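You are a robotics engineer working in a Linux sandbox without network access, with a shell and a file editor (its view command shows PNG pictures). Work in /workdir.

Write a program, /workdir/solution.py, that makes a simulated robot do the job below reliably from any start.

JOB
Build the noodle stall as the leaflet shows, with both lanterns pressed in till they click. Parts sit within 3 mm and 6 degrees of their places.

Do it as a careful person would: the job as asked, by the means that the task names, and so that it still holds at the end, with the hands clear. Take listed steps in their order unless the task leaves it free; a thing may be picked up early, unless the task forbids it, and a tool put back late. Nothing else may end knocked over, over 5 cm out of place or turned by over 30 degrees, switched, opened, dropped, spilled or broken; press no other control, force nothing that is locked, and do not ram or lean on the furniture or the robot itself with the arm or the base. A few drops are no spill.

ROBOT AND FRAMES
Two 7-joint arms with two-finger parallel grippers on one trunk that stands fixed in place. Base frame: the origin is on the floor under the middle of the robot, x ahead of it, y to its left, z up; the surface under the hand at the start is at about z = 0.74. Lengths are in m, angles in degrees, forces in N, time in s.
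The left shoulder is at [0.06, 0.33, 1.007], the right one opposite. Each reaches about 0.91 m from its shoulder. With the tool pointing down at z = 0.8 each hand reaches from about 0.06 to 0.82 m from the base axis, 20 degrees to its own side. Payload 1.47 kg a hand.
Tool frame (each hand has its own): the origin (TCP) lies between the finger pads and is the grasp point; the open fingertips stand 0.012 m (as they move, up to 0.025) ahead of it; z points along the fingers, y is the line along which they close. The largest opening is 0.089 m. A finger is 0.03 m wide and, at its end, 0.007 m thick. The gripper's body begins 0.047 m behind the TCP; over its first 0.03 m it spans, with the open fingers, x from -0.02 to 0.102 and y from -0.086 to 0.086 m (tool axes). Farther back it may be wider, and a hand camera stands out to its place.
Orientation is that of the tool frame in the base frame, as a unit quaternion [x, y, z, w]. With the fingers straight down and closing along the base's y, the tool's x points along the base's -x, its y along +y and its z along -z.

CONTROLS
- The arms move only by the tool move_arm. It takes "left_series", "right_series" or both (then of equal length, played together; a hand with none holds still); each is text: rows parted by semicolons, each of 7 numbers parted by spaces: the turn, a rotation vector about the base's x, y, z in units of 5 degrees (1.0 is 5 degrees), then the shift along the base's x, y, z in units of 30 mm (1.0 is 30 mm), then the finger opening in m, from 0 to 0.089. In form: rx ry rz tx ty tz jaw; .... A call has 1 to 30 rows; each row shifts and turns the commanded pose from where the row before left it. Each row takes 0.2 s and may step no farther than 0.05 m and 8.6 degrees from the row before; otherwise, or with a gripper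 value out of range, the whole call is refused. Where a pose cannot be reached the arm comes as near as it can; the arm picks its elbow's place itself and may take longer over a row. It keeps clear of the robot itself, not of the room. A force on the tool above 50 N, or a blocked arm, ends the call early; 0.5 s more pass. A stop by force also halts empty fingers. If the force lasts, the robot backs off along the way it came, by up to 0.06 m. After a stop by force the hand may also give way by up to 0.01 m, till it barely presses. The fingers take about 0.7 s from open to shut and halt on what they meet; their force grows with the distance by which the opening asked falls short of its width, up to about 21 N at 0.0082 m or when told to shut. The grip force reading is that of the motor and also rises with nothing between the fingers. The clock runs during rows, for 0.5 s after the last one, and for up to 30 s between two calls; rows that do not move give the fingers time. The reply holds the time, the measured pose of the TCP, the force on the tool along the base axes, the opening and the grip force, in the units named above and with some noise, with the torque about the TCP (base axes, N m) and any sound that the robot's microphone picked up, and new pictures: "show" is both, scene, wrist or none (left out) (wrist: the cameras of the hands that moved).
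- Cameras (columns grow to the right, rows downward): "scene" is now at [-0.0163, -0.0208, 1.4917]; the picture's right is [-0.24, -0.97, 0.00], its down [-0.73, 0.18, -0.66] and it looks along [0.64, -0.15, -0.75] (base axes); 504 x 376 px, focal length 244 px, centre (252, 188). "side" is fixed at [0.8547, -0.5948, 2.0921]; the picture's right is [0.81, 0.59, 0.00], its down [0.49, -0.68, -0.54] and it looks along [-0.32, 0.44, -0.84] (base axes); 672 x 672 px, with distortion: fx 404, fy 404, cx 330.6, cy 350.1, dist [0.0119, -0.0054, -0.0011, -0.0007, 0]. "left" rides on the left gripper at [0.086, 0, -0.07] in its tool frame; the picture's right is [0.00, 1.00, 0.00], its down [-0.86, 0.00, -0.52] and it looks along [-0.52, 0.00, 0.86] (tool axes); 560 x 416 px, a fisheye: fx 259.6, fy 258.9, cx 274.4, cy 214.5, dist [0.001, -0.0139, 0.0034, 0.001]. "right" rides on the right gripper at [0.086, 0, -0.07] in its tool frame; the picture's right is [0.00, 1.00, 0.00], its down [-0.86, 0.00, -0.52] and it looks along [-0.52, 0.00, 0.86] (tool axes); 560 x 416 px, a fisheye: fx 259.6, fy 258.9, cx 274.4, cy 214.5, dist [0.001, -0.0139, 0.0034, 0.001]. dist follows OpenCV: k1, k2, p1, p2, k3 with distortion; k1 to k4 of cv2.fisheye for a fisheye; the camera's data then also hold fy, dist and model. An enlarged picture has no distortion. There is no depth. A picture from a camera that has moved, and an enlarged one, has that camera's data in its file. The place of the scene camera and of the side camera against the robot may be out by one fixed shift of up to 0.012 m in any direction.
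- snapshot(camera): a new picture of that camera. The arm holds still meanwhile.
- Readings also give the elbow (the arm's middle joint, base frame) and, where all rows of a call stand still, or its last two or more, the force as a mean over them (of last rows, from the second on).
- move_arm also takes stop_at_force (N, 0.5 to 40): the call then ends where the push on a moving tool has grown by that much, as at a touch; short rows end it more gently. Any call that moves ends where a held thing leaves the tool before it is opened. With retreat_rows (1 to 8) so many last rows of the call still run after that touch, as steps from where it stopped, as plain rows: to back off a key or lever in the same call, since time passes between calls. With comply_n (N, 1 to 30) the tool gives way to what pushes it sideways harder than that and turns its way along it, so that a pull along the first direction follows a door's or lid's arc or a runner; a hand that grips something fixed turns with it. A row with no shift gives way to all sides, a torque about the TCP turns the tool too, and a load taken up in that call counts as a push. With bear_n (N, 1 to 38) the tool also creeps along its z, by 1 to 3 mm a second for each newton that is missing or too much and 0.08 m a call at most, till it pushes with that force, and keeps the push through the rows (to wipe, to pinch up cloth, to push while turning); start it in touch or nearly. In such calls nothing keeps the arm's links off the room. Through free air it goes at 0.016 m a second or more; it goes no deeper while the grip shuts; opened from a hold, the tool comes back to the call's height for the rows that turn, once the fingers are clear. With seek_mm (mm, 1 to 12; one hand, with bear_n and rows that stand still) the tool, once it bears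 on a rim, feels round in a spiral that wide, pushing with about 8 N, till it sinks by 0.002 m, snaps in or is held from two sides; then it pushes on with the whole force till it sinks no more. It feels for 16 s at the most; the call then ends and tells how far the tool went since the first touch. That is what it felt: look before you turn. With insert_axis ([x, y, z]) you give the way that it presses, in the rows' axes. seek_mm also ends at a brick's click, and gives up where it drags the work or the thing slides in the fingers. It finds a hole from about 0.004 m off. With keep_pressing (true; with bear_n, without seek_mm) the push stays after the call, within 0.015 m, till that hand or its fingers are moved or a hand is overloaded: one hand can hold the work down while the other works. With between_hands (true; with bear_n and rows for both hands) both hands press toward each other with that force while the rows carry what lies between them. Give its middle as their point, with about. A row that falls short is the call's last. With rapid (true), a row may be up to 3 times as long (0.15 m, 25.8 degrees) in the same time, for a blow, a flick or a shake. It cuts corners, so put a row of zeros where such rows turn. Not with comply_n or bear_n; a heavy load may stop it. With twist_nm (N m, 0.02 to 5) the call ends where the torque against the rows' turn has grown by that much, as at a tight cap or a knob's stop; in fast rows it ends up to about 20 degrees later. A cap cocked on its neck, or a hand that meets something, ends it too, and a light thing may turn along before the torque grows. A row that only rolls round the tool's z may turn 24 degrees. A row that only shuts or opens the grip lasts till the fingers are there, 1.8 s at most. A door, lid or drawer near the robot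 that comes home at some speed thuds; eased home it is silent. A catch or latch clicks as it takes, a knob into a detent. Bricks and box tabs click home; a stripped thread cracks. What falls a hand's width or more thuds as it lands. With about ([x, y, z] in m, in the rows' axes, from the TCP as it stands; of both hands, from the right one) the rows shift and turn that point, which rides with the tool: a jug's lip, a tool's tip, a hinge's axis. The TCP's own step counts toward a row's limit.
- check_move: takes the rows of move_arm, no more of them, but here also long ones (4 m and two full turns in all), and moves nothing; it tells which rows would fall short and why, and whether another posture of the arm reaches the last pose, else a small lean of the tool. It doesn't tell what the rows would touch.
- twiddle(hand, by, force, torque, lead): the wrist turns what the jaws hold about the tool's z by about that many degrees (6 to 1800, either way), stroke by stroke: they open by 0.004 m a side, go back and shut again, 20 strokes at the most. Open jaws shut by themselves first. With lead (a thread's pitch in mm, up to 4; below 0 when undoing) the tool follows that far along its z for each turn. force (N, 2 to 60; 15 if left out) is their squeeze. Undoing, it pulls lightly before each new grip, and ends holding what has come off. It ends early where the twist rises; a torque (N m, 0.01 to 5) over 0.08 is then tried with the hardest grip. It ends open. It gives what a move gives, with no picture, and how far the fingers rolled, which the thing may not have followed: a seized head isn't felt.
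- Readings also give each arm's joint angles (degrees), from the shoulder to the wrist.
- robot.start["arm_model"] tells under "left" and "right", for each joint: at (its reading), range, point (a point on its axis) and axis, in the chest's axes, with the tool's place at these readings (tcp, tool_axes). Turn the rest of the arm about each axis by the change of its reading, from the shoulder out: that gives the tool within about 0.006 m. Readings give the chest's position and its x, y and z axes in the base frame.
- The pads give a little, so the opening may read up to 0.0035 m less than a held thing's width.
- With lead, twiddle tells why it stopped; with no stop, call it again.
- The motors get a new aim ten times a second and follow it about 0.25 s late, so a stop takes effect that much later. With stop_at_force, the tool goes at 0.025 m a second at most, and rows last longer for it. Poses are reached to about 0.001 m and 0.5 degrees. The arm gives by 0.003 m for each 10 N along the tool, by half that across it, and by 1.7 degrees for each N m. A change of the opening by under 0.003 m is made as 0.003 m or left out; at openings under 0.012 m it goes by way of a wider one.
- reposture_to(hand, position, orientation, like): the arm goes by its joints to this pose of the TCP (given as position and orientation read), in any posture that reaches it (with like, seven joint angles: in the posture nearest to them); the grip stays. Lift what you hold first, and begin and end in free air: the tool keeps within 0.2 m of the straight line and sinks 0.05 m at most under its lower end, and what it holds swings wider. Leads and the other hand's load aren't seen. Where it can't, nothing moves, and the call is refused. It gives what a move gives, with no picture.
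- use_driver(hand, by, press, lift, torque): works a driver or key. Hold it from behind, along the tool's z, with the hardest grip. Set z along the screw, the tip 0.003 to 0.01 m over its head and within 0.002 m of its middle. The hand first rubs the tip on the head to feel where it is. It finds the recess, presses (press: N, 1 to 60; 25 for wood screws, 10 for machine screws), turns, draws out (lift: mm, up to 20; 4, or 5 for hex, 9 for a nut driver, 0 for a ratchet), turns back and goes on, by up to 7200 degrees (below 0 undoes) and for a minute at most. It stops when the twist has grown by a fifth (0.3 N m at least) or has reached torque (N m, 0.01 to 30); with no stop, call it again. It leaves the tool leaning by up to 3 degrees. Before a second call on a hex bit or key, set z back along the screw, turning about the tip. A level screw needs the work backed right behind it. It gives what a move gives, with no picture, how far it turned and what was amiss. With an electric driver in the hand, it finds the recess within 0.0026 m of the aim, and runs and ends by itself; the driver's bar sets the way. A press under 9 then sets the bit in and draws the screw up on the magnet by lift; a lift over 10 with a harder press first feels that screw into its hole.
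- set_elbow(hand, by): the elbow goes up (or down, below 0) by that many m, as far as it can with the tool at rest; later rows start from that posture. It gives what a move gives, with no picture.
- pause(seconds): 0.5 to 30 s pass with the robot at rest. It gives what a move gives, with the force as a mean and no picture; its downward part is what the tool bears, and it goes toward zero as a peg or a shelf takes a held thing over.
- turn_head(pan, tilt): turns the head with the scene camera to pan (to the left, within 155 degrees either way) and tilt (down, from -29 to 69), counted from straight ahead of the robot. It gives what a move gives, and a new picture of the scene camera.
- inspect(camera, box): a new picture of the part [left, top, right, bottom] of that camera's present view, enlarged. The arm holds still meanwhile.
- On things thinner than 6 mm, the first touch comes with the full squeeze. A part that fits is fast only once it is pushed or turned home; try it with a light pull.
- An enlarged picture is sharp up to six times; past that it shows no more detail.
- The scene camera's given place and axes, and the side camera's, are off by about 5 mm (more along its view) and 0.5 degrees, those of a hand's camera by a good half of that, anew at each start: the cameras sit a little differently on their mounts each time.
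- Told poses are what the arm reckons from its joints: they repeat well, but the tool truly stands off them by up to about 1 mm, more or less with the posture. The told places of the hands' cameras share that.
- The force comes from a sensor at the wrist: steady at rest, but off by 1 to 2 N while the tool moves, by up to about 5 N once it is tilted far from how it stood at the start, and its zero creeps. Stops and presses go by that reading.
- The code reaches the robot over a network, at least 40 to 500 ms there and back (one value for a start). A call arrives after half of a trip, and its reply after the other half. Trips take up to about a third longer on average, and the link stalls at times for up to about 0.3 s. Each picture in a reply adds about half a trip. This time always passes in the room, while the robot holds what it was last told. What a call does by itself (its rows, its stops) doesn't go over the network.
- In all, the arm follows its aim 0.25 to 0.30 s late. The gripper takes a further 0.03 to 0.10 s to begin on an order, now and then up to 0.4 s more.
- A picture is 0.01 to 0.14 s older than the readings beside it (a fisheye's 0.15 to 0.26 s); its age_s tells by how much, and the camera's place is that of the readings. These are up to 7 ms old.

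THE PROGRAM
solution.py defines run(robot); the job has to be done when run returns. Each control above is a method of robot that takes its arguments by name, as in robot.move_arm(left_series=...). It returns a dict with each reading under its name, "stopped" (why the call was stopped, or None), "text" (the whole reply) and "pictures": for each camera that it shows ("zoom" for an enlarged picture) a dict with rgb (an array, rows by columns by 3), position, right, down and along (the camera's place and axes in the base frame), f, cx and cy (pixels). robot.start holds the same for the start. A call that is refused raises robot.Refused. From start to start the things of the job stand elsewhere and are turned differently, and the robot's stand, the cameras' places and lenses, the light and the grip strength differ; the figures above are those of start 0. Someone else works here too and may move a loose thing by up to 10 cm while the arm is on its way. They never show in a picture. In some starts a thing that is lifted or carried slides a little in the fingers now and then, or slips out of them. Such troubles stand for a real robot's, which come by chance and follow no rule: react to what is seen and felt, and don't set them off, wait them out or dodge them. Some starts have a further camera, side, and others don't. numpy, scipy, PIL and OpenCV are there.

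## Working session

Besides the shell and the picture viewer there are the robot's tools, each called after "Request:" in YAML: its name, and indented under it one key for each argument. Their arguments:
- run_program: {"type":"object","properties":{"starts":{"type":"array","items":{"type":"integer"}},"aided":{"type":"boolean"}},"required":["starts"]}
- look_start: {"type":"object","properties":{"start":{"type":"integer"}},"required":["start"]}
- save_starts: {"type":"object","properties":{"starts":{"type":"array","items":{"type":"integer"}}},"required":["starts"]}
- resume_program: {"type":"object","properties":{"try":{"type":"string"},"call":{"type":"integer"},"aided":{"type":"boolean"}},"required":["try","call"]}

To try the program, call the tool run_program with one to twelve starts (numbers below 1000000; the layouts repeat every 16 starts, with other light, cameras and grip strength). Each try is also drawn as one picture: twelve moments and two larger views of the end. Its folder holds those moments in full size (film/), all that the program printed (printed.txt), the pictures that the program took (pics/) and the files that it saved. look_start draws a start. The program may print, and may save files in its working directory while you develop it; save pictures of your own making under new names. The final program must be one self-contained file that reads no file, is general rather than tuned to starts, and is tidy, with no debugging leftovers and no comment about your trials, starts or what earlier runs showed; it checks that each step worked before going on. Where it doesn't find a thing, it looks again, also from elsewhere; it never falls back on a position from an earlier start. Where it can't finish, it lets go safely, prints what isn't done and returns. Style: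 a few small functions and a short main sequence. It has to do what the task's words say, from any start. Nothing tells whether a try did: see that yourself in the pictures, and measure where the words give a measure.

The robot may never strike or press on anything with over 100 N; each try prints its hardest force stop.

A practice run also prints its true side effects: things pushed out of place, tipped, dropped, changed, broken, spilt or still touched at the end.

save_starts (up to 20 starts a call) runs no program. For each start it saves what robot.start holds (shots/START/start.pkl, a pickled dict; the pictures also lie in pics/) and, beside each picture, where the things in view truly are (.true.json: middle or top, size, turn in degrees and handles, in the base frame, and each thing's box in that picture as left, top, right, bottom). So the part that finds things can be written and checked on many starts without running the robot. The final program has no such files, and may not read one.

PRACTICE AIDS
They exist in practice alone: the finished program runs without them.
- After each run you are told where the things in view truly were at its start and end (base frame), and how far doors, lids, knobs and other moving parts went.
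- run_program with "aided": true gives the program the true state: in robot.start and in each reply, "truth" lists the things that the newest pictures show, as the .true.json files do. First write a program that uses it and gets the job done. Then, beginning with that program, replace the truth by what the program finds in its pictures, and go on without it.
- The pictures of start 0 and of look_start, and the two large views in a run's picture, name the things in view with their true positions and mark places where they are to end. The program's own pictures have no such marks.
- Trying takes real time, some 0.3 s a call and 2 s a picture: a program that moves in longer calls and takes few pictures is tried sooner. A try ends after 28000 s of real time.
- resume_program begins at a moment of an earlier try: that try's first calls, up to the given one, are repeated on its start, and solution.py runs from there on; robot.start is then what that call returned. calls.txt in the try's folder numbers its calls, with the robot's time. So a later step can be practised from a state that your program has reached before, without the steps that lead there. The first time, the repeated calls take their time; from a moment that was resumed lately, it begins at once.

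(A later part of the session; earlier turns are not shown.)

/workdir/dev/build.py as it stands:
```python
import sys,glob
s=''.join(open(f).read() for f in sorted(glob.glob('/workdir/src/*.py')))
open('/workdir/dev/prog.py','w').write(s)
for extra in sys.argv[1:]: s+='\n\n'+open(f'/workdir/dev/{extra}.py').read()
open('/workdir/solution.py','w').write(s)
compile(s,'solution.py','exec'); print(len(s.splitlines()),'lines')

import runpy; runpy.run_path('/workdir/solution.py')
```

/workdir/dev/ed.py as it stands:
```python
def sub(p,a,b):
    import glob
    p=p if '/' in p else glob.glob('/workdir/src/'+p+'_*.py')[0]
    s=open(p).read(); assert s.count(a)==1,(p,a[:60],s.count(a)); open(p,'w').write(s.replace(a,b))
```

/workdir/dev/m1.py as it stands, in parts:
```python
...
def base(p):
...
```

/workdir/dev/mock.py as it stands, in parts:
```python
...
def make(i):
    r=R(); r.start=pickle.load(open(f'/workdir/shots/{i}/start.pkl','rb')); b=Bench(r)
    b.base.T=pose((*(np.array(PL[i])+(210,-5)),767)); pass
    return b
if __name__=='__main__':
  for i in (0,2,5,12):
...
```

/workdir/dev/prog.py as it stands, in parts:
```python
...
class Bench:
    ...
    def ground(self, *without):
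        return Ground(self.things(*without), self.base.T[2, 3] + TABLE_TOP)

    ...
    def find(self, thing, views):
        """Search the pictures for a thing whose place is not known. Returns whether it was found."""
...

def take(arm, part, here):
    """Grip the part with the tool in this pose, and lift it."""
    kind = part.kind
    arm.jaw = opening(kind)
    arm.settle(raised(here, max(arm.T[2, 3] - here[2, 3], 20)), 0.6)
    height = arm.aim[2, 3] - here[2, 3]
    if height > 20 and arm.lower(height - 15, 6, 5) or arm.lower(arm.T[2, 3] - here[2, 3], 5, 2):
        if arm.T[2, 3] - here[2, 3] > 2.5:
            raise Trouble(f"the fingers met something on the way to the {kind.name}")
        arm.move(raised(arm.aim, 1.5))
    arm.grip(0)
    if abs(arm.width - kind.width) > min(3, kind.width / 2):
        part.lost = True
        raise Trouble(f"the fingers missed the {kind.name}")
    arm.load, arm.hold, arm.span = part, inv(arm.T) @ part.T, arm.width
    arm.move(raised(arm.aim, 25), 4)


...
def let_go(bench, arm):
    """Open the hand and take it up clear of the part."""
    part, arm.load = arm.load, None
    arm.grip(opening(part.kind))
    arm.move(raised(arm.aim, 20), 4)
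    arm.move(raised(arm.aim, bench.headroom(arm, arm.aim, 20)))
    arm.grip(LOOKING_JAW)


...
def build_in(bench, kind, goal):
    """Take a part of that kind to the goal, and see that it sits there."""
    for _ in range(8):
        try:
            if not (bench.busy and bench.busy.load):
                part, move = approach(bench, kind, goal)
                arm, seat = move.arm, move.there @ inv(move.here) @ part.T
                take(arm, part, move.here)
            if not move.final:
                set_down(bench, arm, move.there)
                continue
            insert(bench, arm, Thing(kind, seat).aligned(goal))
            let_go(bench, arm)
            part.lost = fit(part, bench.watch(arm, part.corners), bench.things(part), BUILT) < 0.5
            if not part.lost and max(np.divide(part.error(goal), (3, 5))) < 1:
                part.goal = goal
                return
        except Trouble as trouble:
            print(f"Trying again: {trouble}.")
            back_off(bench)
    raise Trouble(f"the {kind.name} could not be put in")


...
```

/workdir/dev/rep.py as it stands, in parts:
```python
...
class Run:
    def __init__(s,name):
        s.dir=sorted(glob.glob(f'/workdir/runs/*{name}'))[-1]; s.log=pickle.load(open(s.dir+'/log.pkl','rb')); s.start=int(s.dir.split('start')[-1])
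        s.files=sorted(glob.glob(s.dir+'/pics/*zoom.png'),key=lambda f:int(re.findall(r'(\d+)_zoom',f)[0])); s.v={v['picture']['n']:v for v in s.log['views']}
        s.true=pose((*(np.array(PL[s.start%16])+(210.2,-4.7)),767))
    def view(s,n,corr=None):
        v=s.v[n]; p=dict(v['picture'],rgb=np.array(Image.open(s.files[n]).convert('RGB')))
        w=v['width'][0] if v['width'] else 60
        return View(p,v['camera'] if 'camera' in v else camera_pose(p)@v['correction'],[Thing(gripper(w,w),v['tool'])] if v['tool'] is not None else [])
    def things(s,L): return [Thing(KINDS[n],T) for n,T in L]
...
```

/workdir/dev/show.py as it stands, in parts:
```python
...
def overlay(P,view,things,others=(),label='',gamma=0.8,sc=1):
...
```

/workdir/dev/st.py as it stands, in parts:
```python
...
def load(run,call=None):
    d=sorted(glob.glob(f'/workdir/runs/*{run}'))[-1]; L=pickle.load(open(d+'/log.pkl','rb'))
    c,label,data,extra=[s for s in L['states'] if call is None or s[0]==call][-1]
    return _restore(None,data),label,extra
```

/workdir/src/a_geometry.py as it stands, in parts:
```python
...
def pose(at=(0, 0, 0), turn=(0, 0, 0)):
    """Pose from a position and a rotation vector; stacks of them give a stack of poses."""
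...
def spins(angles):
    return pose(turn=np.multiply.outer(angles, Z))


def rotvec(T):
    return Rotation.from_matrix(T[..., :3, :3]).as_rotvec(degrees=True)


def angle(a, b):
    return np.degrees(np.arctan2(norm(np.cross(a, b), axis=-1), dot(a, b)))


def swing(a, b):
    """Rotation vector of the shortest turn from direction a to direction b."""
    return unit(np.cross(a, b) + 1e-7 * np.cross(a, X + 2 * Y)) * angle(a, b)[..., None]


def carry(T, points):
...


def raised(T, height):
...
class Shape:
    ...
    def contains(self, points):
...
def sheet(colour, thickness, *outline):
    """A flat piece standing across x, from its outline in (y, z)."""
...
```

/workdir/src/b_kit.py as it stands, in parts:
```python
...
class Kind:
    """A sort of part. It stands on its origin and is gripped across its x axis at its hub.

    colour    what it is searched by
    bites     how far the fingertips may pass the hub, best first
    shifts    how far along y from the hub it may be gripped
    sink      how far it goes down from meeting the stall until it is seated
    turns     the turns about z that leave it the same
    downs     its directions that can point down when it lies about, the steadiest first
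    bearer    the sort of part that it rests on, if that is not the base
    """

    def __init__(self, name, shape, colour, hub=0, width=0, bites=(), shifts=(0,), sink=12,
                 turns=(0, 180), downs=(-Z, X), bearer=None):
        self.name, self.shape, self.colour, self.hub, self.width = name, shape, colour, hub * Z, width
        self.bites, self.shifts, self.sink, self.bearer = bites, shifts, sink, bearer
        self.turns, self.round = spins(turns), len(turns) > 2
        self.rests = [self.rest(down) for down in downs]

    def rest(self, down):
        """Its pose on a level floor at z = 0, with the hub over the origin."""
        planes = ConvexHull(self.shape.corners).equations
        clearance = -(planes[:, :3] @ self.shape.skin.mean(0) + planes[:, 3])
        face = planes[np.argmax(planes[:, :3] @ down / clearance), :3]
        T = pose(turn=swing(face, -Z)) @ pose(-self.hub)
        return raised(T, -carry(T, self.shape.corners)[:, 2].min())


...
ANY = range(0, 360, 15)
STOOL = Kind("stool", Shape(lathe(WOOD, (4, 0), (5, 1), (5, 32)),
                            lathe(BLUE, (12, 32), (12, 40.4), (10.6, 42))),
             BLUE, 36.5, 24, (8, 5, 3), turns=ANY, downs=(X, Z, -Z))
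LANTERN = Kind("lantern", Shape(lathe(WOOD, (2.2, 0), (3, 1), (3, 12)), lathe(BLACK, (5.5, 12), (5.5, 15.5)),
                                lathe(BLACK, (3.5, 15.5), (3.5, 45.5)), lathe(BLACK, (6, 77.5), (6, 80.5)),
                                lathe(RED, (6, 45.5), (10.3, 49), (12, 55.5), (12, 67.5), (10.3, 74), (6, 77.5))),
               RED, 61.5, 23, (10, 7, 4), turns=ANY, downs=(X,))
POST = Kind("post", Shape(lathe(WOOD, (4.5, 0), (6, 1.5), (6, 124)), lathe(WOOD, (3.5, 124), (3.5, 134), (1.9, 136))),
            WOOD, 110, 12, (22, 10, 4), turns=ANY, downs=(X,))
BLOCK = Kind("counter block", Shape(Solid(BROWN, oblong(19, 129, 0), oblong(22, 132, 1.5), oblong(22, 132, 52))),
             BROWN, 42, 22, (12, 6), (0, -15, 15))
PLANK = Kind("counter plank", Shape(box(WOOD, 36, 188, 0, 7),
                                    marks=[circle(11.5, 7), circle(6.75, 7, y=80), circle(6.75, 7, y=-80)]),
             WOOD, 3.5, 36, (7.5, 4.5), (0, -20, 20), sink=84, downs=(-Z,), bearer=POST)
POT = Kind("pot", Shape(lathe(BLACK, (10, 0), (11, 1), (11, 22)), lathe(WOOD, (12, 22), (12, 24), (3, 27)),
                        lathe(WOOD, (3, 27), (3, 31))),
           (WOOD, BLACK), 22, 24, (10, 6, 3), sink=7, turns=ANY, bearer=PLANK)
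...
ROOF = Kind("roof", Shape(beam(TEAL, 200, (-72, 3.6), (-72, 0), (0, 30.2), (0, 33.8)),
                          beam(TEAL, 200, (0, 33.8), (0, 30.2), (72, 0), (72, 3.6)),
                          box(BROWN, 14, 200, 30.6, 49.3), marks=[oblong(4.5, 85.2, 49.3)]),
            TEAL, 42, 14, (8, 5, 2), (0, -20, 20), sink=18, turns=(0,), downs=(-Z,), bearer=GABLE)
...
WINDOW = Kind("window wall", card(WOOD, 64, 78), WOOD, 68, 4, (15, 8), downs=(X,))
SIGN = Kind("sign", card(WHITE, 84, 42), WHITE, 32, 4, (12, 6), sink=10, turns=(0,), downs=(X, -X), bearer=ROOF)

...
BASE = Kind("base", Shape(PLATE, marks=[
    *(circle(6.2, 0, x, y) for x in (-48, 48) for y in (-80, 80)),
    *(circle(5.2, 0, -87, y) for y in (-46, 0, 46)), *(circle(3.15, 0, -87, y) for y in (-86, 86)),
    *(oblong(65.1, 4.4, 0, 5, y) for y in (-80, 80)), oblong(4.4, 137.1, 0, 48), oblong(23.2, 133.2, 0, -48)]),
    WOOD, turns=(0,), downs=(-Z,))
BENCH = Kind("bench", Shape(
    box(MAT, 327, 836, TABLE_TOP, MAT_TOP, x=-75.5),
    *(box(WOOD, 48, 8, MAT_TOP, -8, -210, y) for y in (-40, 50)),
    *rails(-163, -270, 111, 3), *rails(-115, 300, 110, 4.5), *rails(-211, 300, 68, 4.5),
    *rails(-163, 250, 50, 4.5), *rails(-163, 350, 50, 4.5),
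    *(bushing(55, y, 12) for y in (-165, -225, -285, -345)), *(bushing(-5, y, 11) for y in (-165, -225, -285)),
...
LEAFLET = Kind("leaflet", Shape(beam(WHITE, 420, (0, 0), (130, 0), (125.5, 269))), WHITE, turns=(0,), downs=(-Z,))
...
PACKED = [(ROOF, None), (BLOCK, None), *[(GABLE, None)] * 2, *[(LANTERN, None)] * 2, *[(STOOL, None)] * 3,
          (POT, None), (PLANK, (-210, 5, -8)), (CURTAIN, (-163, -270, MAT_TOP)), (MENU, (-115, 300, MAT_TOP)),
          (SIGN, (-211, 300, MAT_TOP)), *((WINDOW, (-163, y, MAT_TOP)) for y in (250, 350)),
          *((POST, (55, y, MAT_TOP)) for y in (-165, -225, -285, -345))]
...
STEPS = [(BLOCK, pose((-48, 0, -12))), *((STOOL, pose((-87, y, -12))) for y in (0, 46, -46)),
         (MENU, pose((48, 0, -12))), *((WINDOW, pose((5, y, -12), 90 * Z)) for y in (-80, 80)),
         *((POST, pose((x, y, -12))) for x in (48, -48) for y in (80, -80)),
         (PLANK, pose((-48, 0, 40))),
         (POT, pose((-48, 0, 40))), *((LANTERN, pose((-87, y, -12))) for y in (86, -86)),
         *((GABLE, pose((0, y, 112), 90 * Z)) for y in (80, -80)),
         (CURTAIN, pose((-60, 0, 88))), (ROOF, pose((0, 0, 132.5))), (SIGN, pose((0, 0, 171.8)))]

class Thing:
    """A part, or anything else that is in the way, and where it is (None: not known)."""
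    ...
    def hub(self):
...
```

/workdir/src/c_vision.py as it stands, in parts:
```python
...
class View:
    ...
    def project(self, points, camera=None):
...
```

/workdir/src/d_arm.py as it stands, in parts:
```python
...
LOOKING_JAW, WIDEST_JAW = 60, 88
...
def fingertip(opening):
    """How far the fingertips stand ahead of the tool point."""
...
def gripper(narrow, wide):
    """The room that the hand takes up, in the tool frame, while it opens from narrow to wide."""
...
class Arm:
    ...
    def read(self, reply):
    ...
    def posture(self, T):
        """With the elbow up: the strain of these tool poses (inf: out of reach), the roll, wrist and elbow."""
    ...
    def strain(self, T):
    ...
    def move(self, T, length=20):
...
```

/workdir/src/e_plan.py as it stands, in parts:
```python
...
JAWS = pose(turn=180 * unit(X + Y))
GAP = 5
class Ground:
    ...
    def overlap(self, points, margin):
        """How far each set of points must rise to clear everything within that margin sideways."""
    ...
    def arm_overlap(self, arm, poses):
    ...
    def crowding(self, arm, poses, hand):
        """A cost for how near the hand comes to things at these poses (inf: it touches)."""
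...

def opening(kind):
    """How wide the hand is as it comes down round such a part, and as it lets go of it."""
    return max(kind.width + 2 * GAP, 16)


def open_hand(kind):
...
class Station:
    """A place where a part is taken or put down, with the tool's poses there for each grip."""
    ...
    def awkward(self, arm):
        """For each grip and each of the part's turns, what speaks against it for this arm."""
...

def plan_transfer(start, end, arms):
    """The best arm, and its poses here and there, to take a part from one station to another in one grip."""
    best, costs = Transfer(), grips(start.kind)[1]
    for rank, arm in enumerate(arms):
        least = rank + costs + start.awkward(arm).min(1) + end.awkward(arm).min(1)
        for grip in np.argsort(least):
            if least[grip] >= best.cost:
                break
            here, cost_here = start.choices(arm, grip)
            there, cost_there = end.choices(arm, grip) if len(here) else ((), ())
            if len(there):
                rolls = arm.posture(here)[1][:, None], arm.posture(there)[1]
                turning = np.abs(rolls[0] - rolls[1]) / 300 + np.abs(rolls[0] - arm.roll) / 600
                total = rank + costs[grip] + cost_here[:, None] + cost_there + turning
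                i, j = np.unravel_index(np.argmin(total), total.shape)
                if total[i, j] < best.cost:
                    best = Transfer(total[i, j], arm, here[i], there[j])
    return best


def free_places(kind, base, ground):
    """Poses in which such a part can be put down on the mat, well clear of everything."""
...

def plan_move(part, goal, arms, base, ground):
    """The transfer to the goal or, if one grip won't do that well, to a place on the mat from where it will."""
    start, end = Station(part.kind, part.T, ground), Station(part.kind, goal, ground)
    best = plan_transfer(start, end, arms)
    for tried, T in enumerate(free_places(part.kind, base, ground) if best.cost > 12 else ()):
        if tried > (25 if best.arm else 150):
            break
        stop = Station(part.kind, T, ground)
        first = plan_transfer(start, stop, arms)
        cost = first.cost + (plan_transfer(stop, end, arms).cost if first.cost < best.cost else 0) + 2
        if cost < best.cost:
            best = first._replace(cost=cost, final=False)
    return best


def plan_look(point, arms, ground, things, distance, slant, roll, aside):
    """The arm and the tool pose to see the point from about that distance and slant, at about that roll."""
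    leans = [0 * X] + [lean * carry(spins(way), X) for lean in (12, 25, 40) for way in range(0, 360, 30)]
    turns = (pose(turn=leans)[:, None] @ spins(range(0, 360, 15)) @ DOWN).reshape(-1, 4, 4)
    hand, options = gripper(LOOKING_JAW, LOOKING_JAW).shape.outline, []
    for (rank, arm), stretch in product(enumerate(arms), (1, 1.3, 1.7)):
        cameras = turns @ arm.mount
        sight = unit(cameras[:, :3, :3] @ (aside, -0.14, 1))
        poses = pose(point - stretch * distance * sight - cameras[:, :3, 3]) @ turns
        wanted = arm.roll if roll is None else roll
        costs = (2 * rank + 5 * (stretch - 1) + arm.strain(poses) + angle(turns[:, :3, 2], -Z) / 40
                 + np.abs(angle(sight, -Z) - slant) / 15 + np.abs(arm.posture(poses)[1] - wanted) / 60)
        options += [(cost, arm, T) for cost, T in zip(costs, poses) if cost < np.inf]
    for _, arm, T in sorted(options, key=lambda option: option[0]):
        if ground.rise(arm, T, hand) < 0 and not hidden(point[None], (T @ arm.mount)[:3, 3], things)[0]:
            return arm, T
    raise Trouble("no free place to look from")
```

View /workdir/v.png

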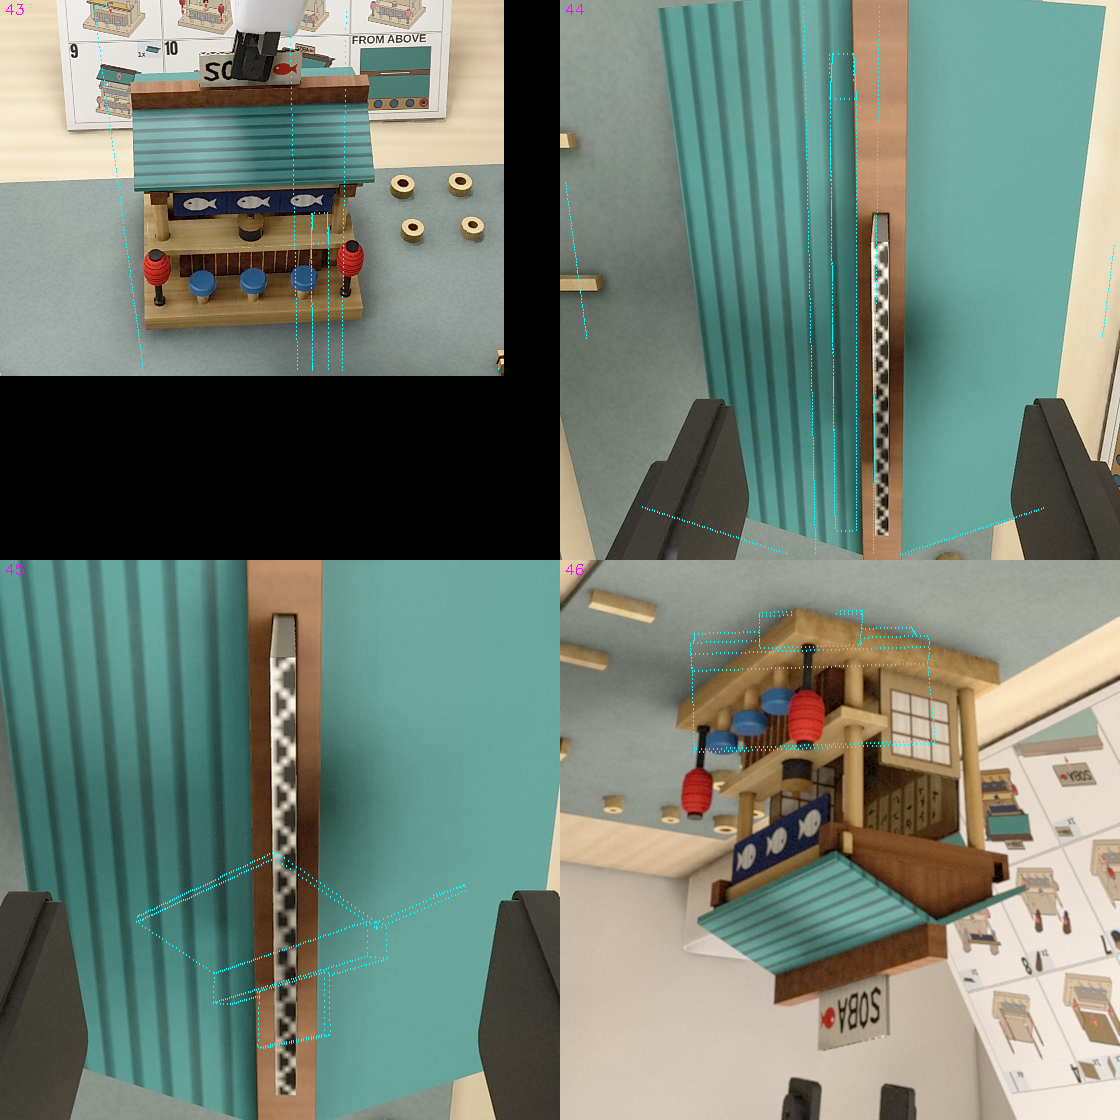

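```bash
cd /workdir/dev; cat > x.py <<'EOF'
from ed import sub
sub('b','(ROOF, pose((0, 0, 132.5))), (SIGN, pose((0, 0, 171.8)))','(ROOF, pose((0, 0, 133))), (SIGN, pose((0, 0, 173.3)))')
sub('b','(12, 6), sink=10, turns=(0,)','(12, 6), sink=9, turns=(0,)')
sub('/workdir/dev/rep.py',"s.v={v['picture']['n']:v for v in s.log['views']}","s.v={v['picture']['n']:v for v in s.log['views']}; s.files=s.files[len(s.files)-len(s.v):]")
EOF
python3 x.py; python3 build.py; cat > t11.py <<'EOF'
from rep import *
import mock,os
def survey(name):
    r=Run(name); b=mock.make(r.start%16); c=f'/workdir/dev/cache/{r.start%16}.pkl'
    if not os.path.exists(c):
        E=r.things(r.log['end']); b.base.T=[t for t in E if t.kind is BASE][0].T; b.leaflet.T=[t for t in E if t.kind is LEAFLET][0].T
        views=[r.view(n) for n in r.log['finds'][0]['views']]
        for part,(_,rack) in zip(b.parts,PACKED): part.T=rack and b.base.T@pose(rack)
        for p in b.parts:
            if p.T is None: b.find(p,views)
        os.makedirs('cache',exist_ok=True); pickle.dump((b.base.T,b.leaflet.T,[p.T for p in b.parts]),open(c,'wb'))
    b.base.T,b.leaflet.T,Ts=pickle.load(open(c,'rb'))
    for p,T in zip(b.parts,Ts): p.T=T
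    return b
if __name__=='__main__':
  for name in sys.argv[1:]:
    b=survey(name); print(name)
    for kind,goal in STEPS:
      goal=b.base.T@goal
      for _ in range(3):
        t0=time.time(); sp=[p for p in b.parts if p.kind is kind and p.goal is None and p.T is not None]
        if not sp: print(kind.name,'missing'); break
        m,p=min(((plan_move(p,goal,b.arms,b.base.T,b.ground(p)),p) for p in sp),key=lambda o:o[0].cost); c,arm,here,there,final=m
        if c>6 or not final or time.time()-t0>3: print(f'  {kind.name[:7]} {(inv(b.base.T)@p.T)[:3,3].round()} {c:.1f}',arm and f"{arm.side[0]} tilt {angle(here[:3,2],-Z):.0f}>{angle(there[:3,2],-Z):.0f} roll {arm.posture(here)[1]:.0f}>{arm.posture(there)[1]:.0f} tcp {(inv(p.T)@here)[:3,3].round()} {final} to {(inv(b.base.T)@there)[:3,3].round()}",f'{time.time()-t0:.1f}s')
        if arm: b.arms.sort(key=lambda o:o is not arm); arm.roll=arm.posture(there)[1]
        if final: p.T=p.goal=goal; break
        p.T=there@inv(here)@p.T
EOF
python3 t11.py 012_start0 012_start3 012_start7 012_start12
```

```text
1357 lines
012_start0
  stool [ 102. -187.  -26.] 11.8 r tilt 20>20 roll -108>117 tcp [-6. 11. 50.] True to [-96. -55.  38.] 0.4s
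  lantern [-123. -259.  -13.] 6.2 r tilt 22>60 roll -135>-42 tcp [-18.   2.  72.] True to [-103.   95.   60.] 2.3s
  lantern [ 108. -452.  -22.] inf None 1.0s
  roof [ 22. 310. -18.] 7.6 l tilt 0>0 roll -21>70 tcp [ 0.  0. 59.] False to [  0. 270.  41.] 0.4s
012_start3
  stool [-108. -421.  -22.] 10.8 r tilt 17>60 roll 47>157 tcp [-15.  -2.  45.] True to [-101.  -42.   33.] 0.3s
  lantern [-147. -371.  -13.] 8.2 r tilt 32>50 roll -22>135 tcp [-18.   2.  68.] True to [-105.   91.   56.] 2.6s
  lantern [  -9. -356.  -13.] 9.6 r tilt 8>9 roll 50>-122 tcp [-15.   2.  68.] False to [-215.  181.   11.] 2.6s
012_start7
  stool [  40. -439.  -27.] 0.2 r tilt 1>0 roll 4>25 tcp [ 0. -0. 54.] True to [-87.   0.  42.] 6.6s
  stool [  91. -179.  -22.] inf None 6.7s
  stool [ 142. -302.   14.] inf None 3.6s
  lantern [ -20. -350.  -16.] 6.2 r tilt 30>50 roll -141>-49 tcp [-18.   2.  68.] True to [-105.   91.   56.] 2.4s
  lantern [ -51. -483.  -25.] 12.9 r tilt 28>28 roll 8>-58 tcp [-20.   3.  54.] False to [-188.  156.   13.] 2.3s
  lantern [-228.  187.  -14.] 6.1 r tilt 22>60 roll -125>-16 tcp [-18.   2.  72.] True to [-105.  -86.   60.] 0.2s
012_start12
pot missing
  lantern [ -20. -343.  -16.] 6.1 r tilt 32>50 roll -140>-42 tcp [-18.   2.  68.] True to [-105.   91.   56.] 1.3s
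  lantern [ -59. -437.  -25.] inf None 1.1s
```

```bash
cd /workdir/dev; cat > t14.py <<'EOF'
from t11 import *
ims=[]
for name,kind,at in (('012_start0',LANTERN,(108,-452)),('012_start7',STOOL,(91,-179)),('012_start7',STOOL,(142,-302)),('012_start12',LANTERN,(-59,-437))):
    b=survey(name); r=Run(name)
    p=min((p for p in b.parts if p.kind is kind and p.T is not None),key=lambda p:norm((inv(b.base.T)@p.T)[:2,3]-at))
    if kind is LANTERN:
        for q in b.parts:
            if q.kind in (STOOL,POST,BLOCK,PLANK,POT): q.T=None
    g=b.ground(p); s=Station(kind,p.T,g); print(name,kind.name,'hub',carry(inv(b.base.T),p.hub),'world',p.hub,'axis',p.T[:3,2],'leaflet',(inv(b.base.T)@b.leaflet.T)[:3,3],rotvec(b.leaflet.T))
    for arm in b.arms:
        a=s.awkward(arm); tools=s.tools[np.isfinite(a)]
        if len(tools):
            pts=carry(tools,open_hand(kind).shape.outline); o=g.overlap(pts,2); ao=g.arm_overlap(arm,tools)
            print('  ',arm.side,len(tools),'hand ok',(o<-1.5).sum(),'arm ok',(ao<0).sum(),'best overlap',np.sort(o)[:3], 'ok',((o<-1.5)&(ao<0)).sum())
        else: print('  ',arm.side,'none')
    views=[r.view(n) for n in r.log['finds'][0]['views']]; v=min(views,key=lambda v:norm(v.project(p.hub)-280))
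    ims.append(overlay(P,v,[p,Thing(BENCH,b.base.T),b.leaflet],[],name))
sheet(ims,2)
EOF
python3 t14.py
```

```text
012_start0 lantern hub [  48.2 -441.6  -13.3] world [ 723.4 -597.8  753.5] axis [-1.   0.2  0.1] leaflet [144.7 -75.1 -29.7] [0.3 2.8 8.1]
   right 54 hand ok 0 arm ok 54 best overlap [0.5 0.5 1.3] ok 0
   left none
012_start7 stool hub [ 125.6 -170.6  -14.9] world [ 750.  -277.4  752. ] axis [1.  0.2 0.2] leaflet [155.  -31.5 -25.4] [0.1 3.  1.6]
   right 72 hand ok 0 arm ok 72 best overlap [44.1 44.1 44.2] ok 0
   left none
012_start7 stool hub [ 142.5 -302.1  -22.8] world [ 767.1 -408.9  744.4] axis [-0. -0. -1.] leaflet [155.  -31.5 -25.4] [0.1 3.  1.6]
   right 1992 hand ok 0 arm ok 1924 best overlap [-0.6 -0.6 -0.6] ok 0
   left none
012_start12 lantern hub [-119.6 -437.9  -15.9] world [ 455.3 -594.7  751.9] axis [-1.  -0.   0.1] leaflet [182.2  -4.1 -25. ] [ 0.   0.3 -1.9]
   right 341 hand ok 0 arm ok 341 best overlap [2.6 2.6 2.6] ok 0
   left none
```

View /workdir/v.png

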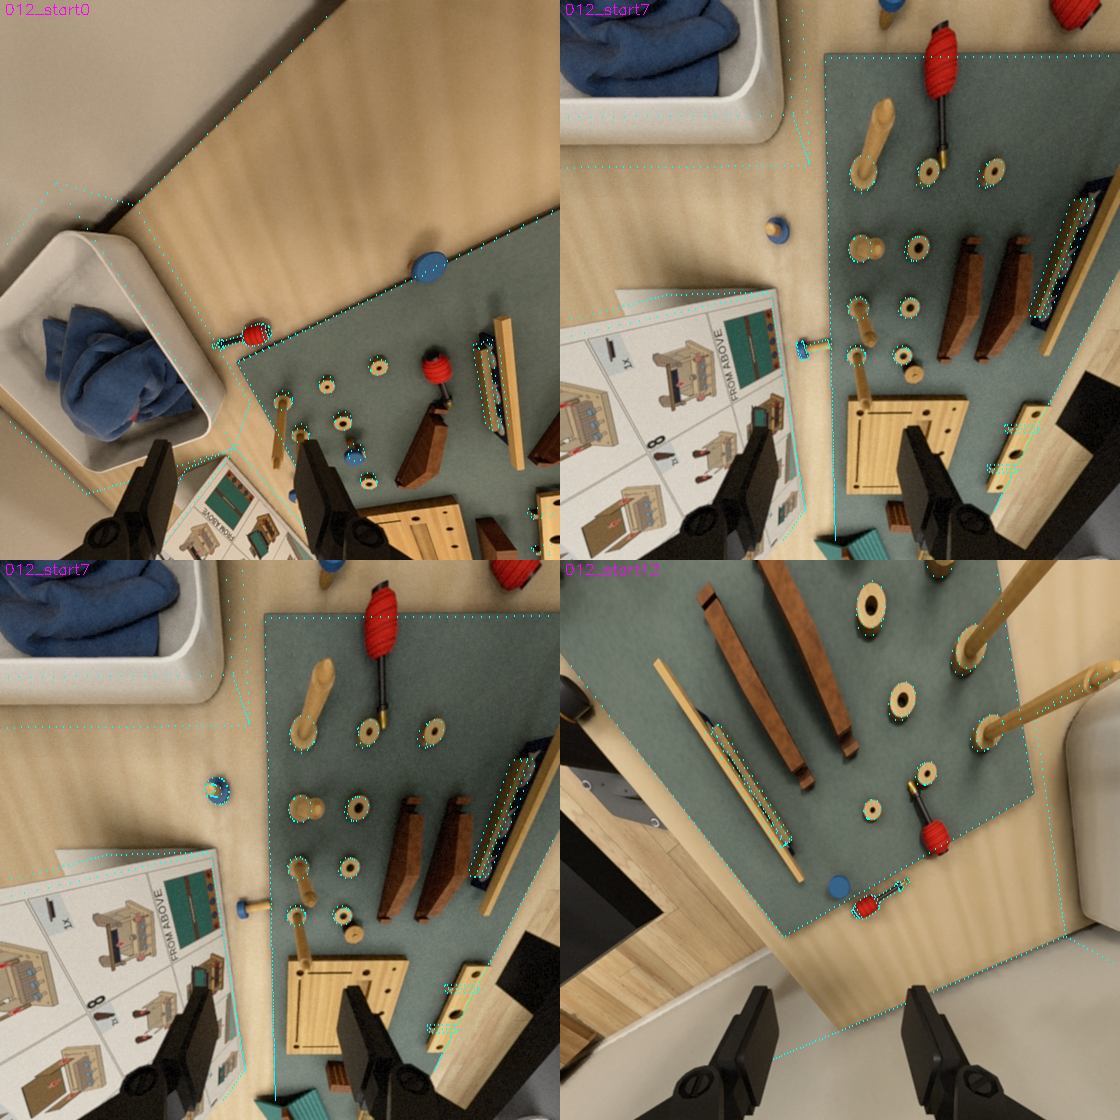

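```bash
cd /workdir/dev; cat > x.py <<'EOF'
from ed import sub
sub('b','''    bearer    the sort of part that it rests on, if that is not the base
    """
''','''    bearer    the sort of part that it rests on, if that is not the base
    holds     other places (y, z) and directions across which it can be gripped to move it aside
    """
''')
sub('b','''downs=(-Z, X), bearer=None):''','''downs=(-Z, X), bearer=None, holds=()):''')
sub('b','''        self.bites, self.shifts, self.sink, self.bearer = bites, shifts, sink, bearer
''','''        self.bites, self.shifts, self.sink, self.bearer, self.holds = bites, shifts, sink, bearer, holds
''')
sub('b','turns=ANY, downs=(X, Z, -Z))','turns=ANY, downs=(X, Z, -Z), holds=[(0, 15, X), (0, 5, X)])')
sub('b','(10, 7, 4), turns=ANY, downs=(X,))','(10, 7, 4), turns=ANY, downs=(X,), holds=[(0, 30, X)])')
sub('b','(22, 10, 4), turns=ANY, downs=(X,))','(22, 10, 4), turns=ANY, downs=(X,), holds=[(0, 62, X), (0, 20, X)])')
s=open('/workdir/src/e_plan.py').read()
a=s.index('def opening('); b=s.index('def plan_transfer(')
s=s[:a]+'''Grip = namedtuple("Grip", "pose width opening cost")


def grip_on(kind, frame, bite, gap, cost):
    """The grip that closes along the frame's x axis, comes along its -z and passes its origin by the bite."""
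    points = carry(inv(frame), kind.shape.outline)
    between = points[(np.abs(points[:, 1]) < 15) & (points[:, 2] > -bite) & (points[:, 2] < 25)]
    width = int(round(np.ptp(between[:, 0]))) if len(between) else 0
    if not 3 < width < WIDEST_JAW - 2:
        return None
    T = frame @ pose((between[:, 0].max() - width / 2) * X) @ JAWS @ pose((bite - fingertip(width)) * Z)
    grip = Grip(T, width, min(max(width + 2 * gap, 16), WIDEST_JAW), cost)
    hand = open_hand(grip).shape
    return None if kind.shape.contains(carry(T, hand.outline)) or hand.contains(carry(inv(T), kind.shape.outline)) else grip


def open_hand(grip):
    return gripper(grip.width + 1, grip.opening)


@lru_cache(None)
def proper_grips(kind):
    """The grips by which such a part can be put in, in the part's frame."""
    pitches, asides = (range(-180, 180, 10), (0, -7, 7)) if kind.round else (range(-40, 41, 10), (0,))
    grips = []
    for shift, pitch, flip, bite, aside in product(kind.shifts, pitches, (0, 180), kind.bites, asides):
        frame = pose(kind.hub + shift * Y, pitch * X) @ spins(flip) @ pose(aside * Y)
        end_on = max(0, 1 - angle(carry(frame, (0, 86, 70 + fingertip(kind.width) - bite)) - kind.hub, Z) / 40)
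        cost = abs(shift) / 25 + abs(aside) / 14 + 2 * (1 - bite / kind.bites[0]) + 2 * end_on
        grips.append(grip_on(kind, frame, bite, GAP, cost))
    return [grip for grip in grips if grip]


@lru_cache(None)
def makeshift_grips(kind):
    """More grips, which are good enough to move such a part aside."""
    grips = []
    for (y, z, across), pitch, flip in product([(0, kind.hub[2], X), *kind.holds], range(-180, 180, 15), (0, 180)):
        for bite, skew in product((8, 4, 2), (0, -25, 25) if kind.round else (0,)):
            frame = pose((0, y, z), swing(X, across)) @ pose(turn=pitch * X) @ spins(flip + skew)
            grips.append(grip_on(kind, frame, bite, 3, 1 + 6 / bite + abs(skew) / 10))
    return proper_grips(kind) + [grip for grip in grips if grip]


class Station:
    """A place where a part is taken or put down, with the tool's poses there for each grip."""

    def __init__(self, kind, T, grips, ground):
        lying = kind.round and abs(T[2, 2]) < 0.9
        level = spins(np.degrees(np.arctan2(-T[2, 0], T[2, 1])) if lying else 0)
        self.kind, self.grips, self.ground, self.known = kind, grips, ground, {}
        self.tools = T @ level @ kind.turns @ np.array([grip.pose for grip in grips])[:, None]

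    def awkward(self, arm):
        """For each grip and each of the part's turns, what speaks against it for this arm."""
        if arm not in self.known:
            lean, cant = angle(self.tools[..., :3, 2], -Z), np.abs(self.tools[..., 2, 1])
            cost = np.where((lean > 62) | (cant > 0.3), np.inf, lean / 40 + (lean / 45) ** 2 + 10 * cant)
            tools = self.tools[np.isfinite(cost)]
            cost[np.isfinite(cost)] += arm.strain(tools) + arm.strain(raised(tools, 60 + self.kind.sink))
            self.known[arm] = cost
        return self.known[arm]

    def choices(self, arm, grip):
        """The tool poses with this grip that the arm can take, and their whole costs."""
        if (arm, grip) not in self.known:
            cost = self.awkward(arm)[grip]
            tools = self.tools[grip][np.isfinite(cost)]
            cost = cost[np.isfinite(cost)] + self.ground.crowding(arm, tools, open_hand(self.grips[grip]))
            self.known[arm, grip] = tools[np.isfinite(cost)], cost[np.isfinite(cost)]
        return self.known[arm, grip]


Transfer = namedtuple("Transfer", "cost arm grip here there final", defaults=(np.inf, None, None, None, None, True))


'''+s[b:]
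open('/workdir/src/e_plan.py','w').write(s)
sub('e','best, costs = Transfer(), grips(start.kind)[1]','best, costs = Transfer(), np.array([grip.cost for grip in start.grips])')
sub('e','Transfer(total[i, j], arm, here[i], there[j])','Transfer(total[i, j], arm, start.grips[grip], here[i], there[j])')
s=open('/workdir/src/e_plan.py').read()
a=s.index('def plan_move('); b=s.index('def plan_look(')
s=s[:a]+'''def plan_move(part, goal, arms, base, ground):
    """The transfer to the goal or, if one grip won't do that well, to a place on the mat from where it will."""
    kind = part.kind
    end = Station(kind, goal, proper_grips(kind), ground)
    best = plan_transfer(Station(kind, part.T, end.grips, ground), end, arms)
    if best.cost > 12:
        start = Station(kind, part.T, makeshift_grips(kind), ground)
        for tried, T in enumerate(free_places(kind, base, ground)[:120]):
            if tried > 20 and best.arm:
                break
            cost = 2 + plan_transfer(Station(kind, T, end.grips, ground), end, arms).cost
            if cost < best.cost:
                first = plan_transfer(start, Station(kind, T, start.grips, ground), arms)
                best = min(best, first._replace(cost=cost + first.cost, final=False), key=lambda move: move.cost)
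    return best


'''+s[b:]
open('/workdir/src/e_plan.py','w').write(s)
sub('g','''def take(arm, part, here):
    """Grip the part with the tool in this pose, and lift it."""
    kind = part.kind
    arm.jaw = opening(kind)
''','''def take(part, move):
    """Grip the part as planned, and lift it."""
    kind, arm, here, width = part.kind, move.arm, move.here, move.grip.width
    arm.jaw = move.grip.opening
''')
sub('g','''    if abs(arm.width - kind.width) > min(3, kind.width / 2):''','''    if not (max(width - 3.5, 2.5) if move.final else 2.5) < arm.width < width + 2:''')
sub('g','take(arm, part, move.here)','take(part, move)')
sub('g','arm.grip(opening(part.kind))','arm.grip(min(max(arm.span + 2 * GAP, 16), WIDEST_JAW))')
sub('g','''    part, arm.load = arm.load, None
''','''    arm.load = None
''')
sub('/workdir/dev/t11.py','c,arm,here,there,final=m','c,arm,g,here,there,final=m')
sub('/workdir/dev/t11.py','{final} to','{final} w{g.width} to')
EOF
python3 x.py; python3 build.py; python3 - <<'EOF'
from rep import *
for k in dict(STEPS):
    t=time.time(); g=proper_grips(k); t1=time.time(); m=makeshift_grips(k); print(k.name,len(g),sorted({x.width for x in g}),len(m),sorted({x.width for x in m}),f'{t1-t:.1f} {time.time()-t1:.1f}')
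EOF
python3 t11.py 012_start0 012_start3 012_start7 012_start12
```

```text
1379 lines
counter block 108 [22] 180 [22] 0.1 0.1
stool 648 [24] 1686 [10, 11, 12, 13, 14, 15, 16, 17, 18, 19, 21, 24, 25, 26, 27, 28, 29, 30] 1.0 2.0
menu wall 108 [4] 156 [4] 0.1 0.1
window wall 36 [4] 138 [4] 0.0 0.1
post 500 [12] 1012 [12, 13, 14, 15, 16, 17, 18, 19, 20, 21, 22, 23, 24, 25, 26] 0.9 1.4
counter plank 108 [36] 204 [36] 0.1 0.1
pot 648 [24] 1055 [24, 25, 27, 28, 29, 30, 31] 1.1 0.7
lantern 602 [24] 1196 [11, 12, 13, 14, 15, 16, 17, 19, 22, 24, 25, 26, 27, 28, 29, 30, 32] 1.7 2.0
gable beam 108 [14] 204 [14] 0.2 0.2
curtain 108 [6] 184 [6] 0.1 0.1
roof 114 [14] 144 [14] 0.2 0.1
sign 36 [4] 180 [4] 0.0 0.1
012_start0
  stool [ 102. -187.  -26.] 12.0 r tilt 20>20 roll -108>117 tcp [-6. 11. 50.] True w24 to [-96. -55.  38.] 0.4s
  lantern [-123. -259.  -13.] 6.1 r tilt 22>60 roll -135>-42 tcp [-18.   2.  72.] True w24 to [-103.   95.   60.] 5.6s
  lantern [ 108. -452.  -22.] 17.0 r tilt 19>11 roll 154>-13 tcp [-20.   8.  62.] False w24 to [-152.  178.   17.] 2.9s
  lantern [-187.  132.  -14.] 6.3 l tilt 31>50 roll 128>79 tcp [-15.   6.  75.] True w24 to [-103.  -86.   63.] 0.2s
  roof [ 22. 310. -18.] 7.5 l tilt 0>0 roll -21>70 tcp [ 0.  0. 59.] False w14 to [  0. 270.  41.] 0.5s
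012_start3
  stool [-108. -421.  -22.] 10.9 r tilt 17>60 roll 47>157 tcp [-15.  -2.  45.] True w24 to [-101.  -42.   33.] 0.3s
  lantern [-147. -371.  -13.] 8.2 r tilt 32>50 roll -22>135 tcp [-18.   2.  68.] True w24 to [-105.   91.   56.] 2.9s
  lantern [  -9. -356.  -13.] 9.4 r tilt 2>1 roll -142>67 tcp [-15.   2.  64.] False w24 to [-180.  180.   10.] 3.1s
012_start7
  stool [  40. -439.  -27.] 0.3 r tilt 1>0 roll 4>25 tcp [ 0. -0. 54.] True w24 to [-87.   0.  42.] 11.7s
  stool [  91. -179.  -22.] 18.9 r tilt 15>2 roll -150>-67 tcp [-20.   2.  42.] False w25 to [-150.  119.   16.] 10.8s
  stool [-172.  148.  -13.] 5.2 r tilt 37>40 roll -131>-56 tcp [-18.   2.  47.] True w24 to [-103.   55.   35.] 8.6s
  stool [ 142. -302.   14.] inf None 9.6s
  lantern [ -20. -350.  -16.] 6.3 r tilt 30>50 roll -141>-49 tcp [-18.   2.  68.] True w24 to [-105.   91.   56.] 3.3s
  lantern [ -51. -483.  -25.] 11.5 r tilt 8>8 roll 10>69 tcp [-21.   3.  30.] False w11 to [-63. 189.  11.] 3.2s
  lantern [-42. 173. -14.] 6.0 r tilt 32>50 roll 114>-40 tcp [-16.   2.  75.] True w24 to [-103.  -82.   63.] 0.3s
012_start12
pot missing
  lantern [ -20. -343.  -16.] 6.1 r tilt 32>50 roll -140>-42 tcp [-18.   2.  68.] True w24 to [-105.   91.   56.] 2.9s
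  lantern [ -59. -437.  -25.] 14.3 r tilt 15>2 roll -50>-100 tcp [-20.   8.  58.] False w24 to [-185.  154.   16.] 3.1s
  lantern [-228.  187.  -14.] 6.1 r tilt 22>60 roll -129>16 tcp [-17.   7.  72.] True w24 to [-103.  -95.   60.] 0.2s
```

```bash
cd /workdir; ls; wc -l src/*.py; ls dev runs | head -100
```

```text
all_scene.png
dev
pics
runs
shots
solution.py
src
start0
truth_all.txt
v.png
v1.png
  161 src/a_geometry.py
  143 src/b_kit.py
  223 src/c_vision.py
  239 src/d_arm.py
  230 src/e_plan.py
  197 src/f_bench.py
  186 src/g_job.py
 1379 total
dev:
_r.py
base5.pkl
build.py
cache
debug.py
e1.py
e2.py
e3.py
e4.py
e5.py
e6.py
ed.py
explib.py
fits.py
m1.py
m2.py
m3.py
m4.py
m5.py
m6.py
m7.py
m8.py
meas.py
mock.py
mont.py
o1.txt
o2.txt
p.py
par.py
prog.py
rep.py
resume.py
show.py
st.py
t1.py
t10.py
t11.py
t12.py
t13.py
t14.py
t2.py
t3.py
t4.py
t5.py
t6.py
t7.py
t8.py
t9.py
x.py
x1.py
x2.py

runs:
002_start15
003_start15
004_start5
005_start5
006_start15
007_start5
008_start5
009_start0
009_start12
009_start2
009_start5
010_start12
010_start2
011_start3
012_start0
012_start12
012_start3
012_start7
013_start15
014_start15
015_start15
016_start15
016_start5
017_start15
018_start15
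019_start15
020_start15
021_start15
022_start15
```

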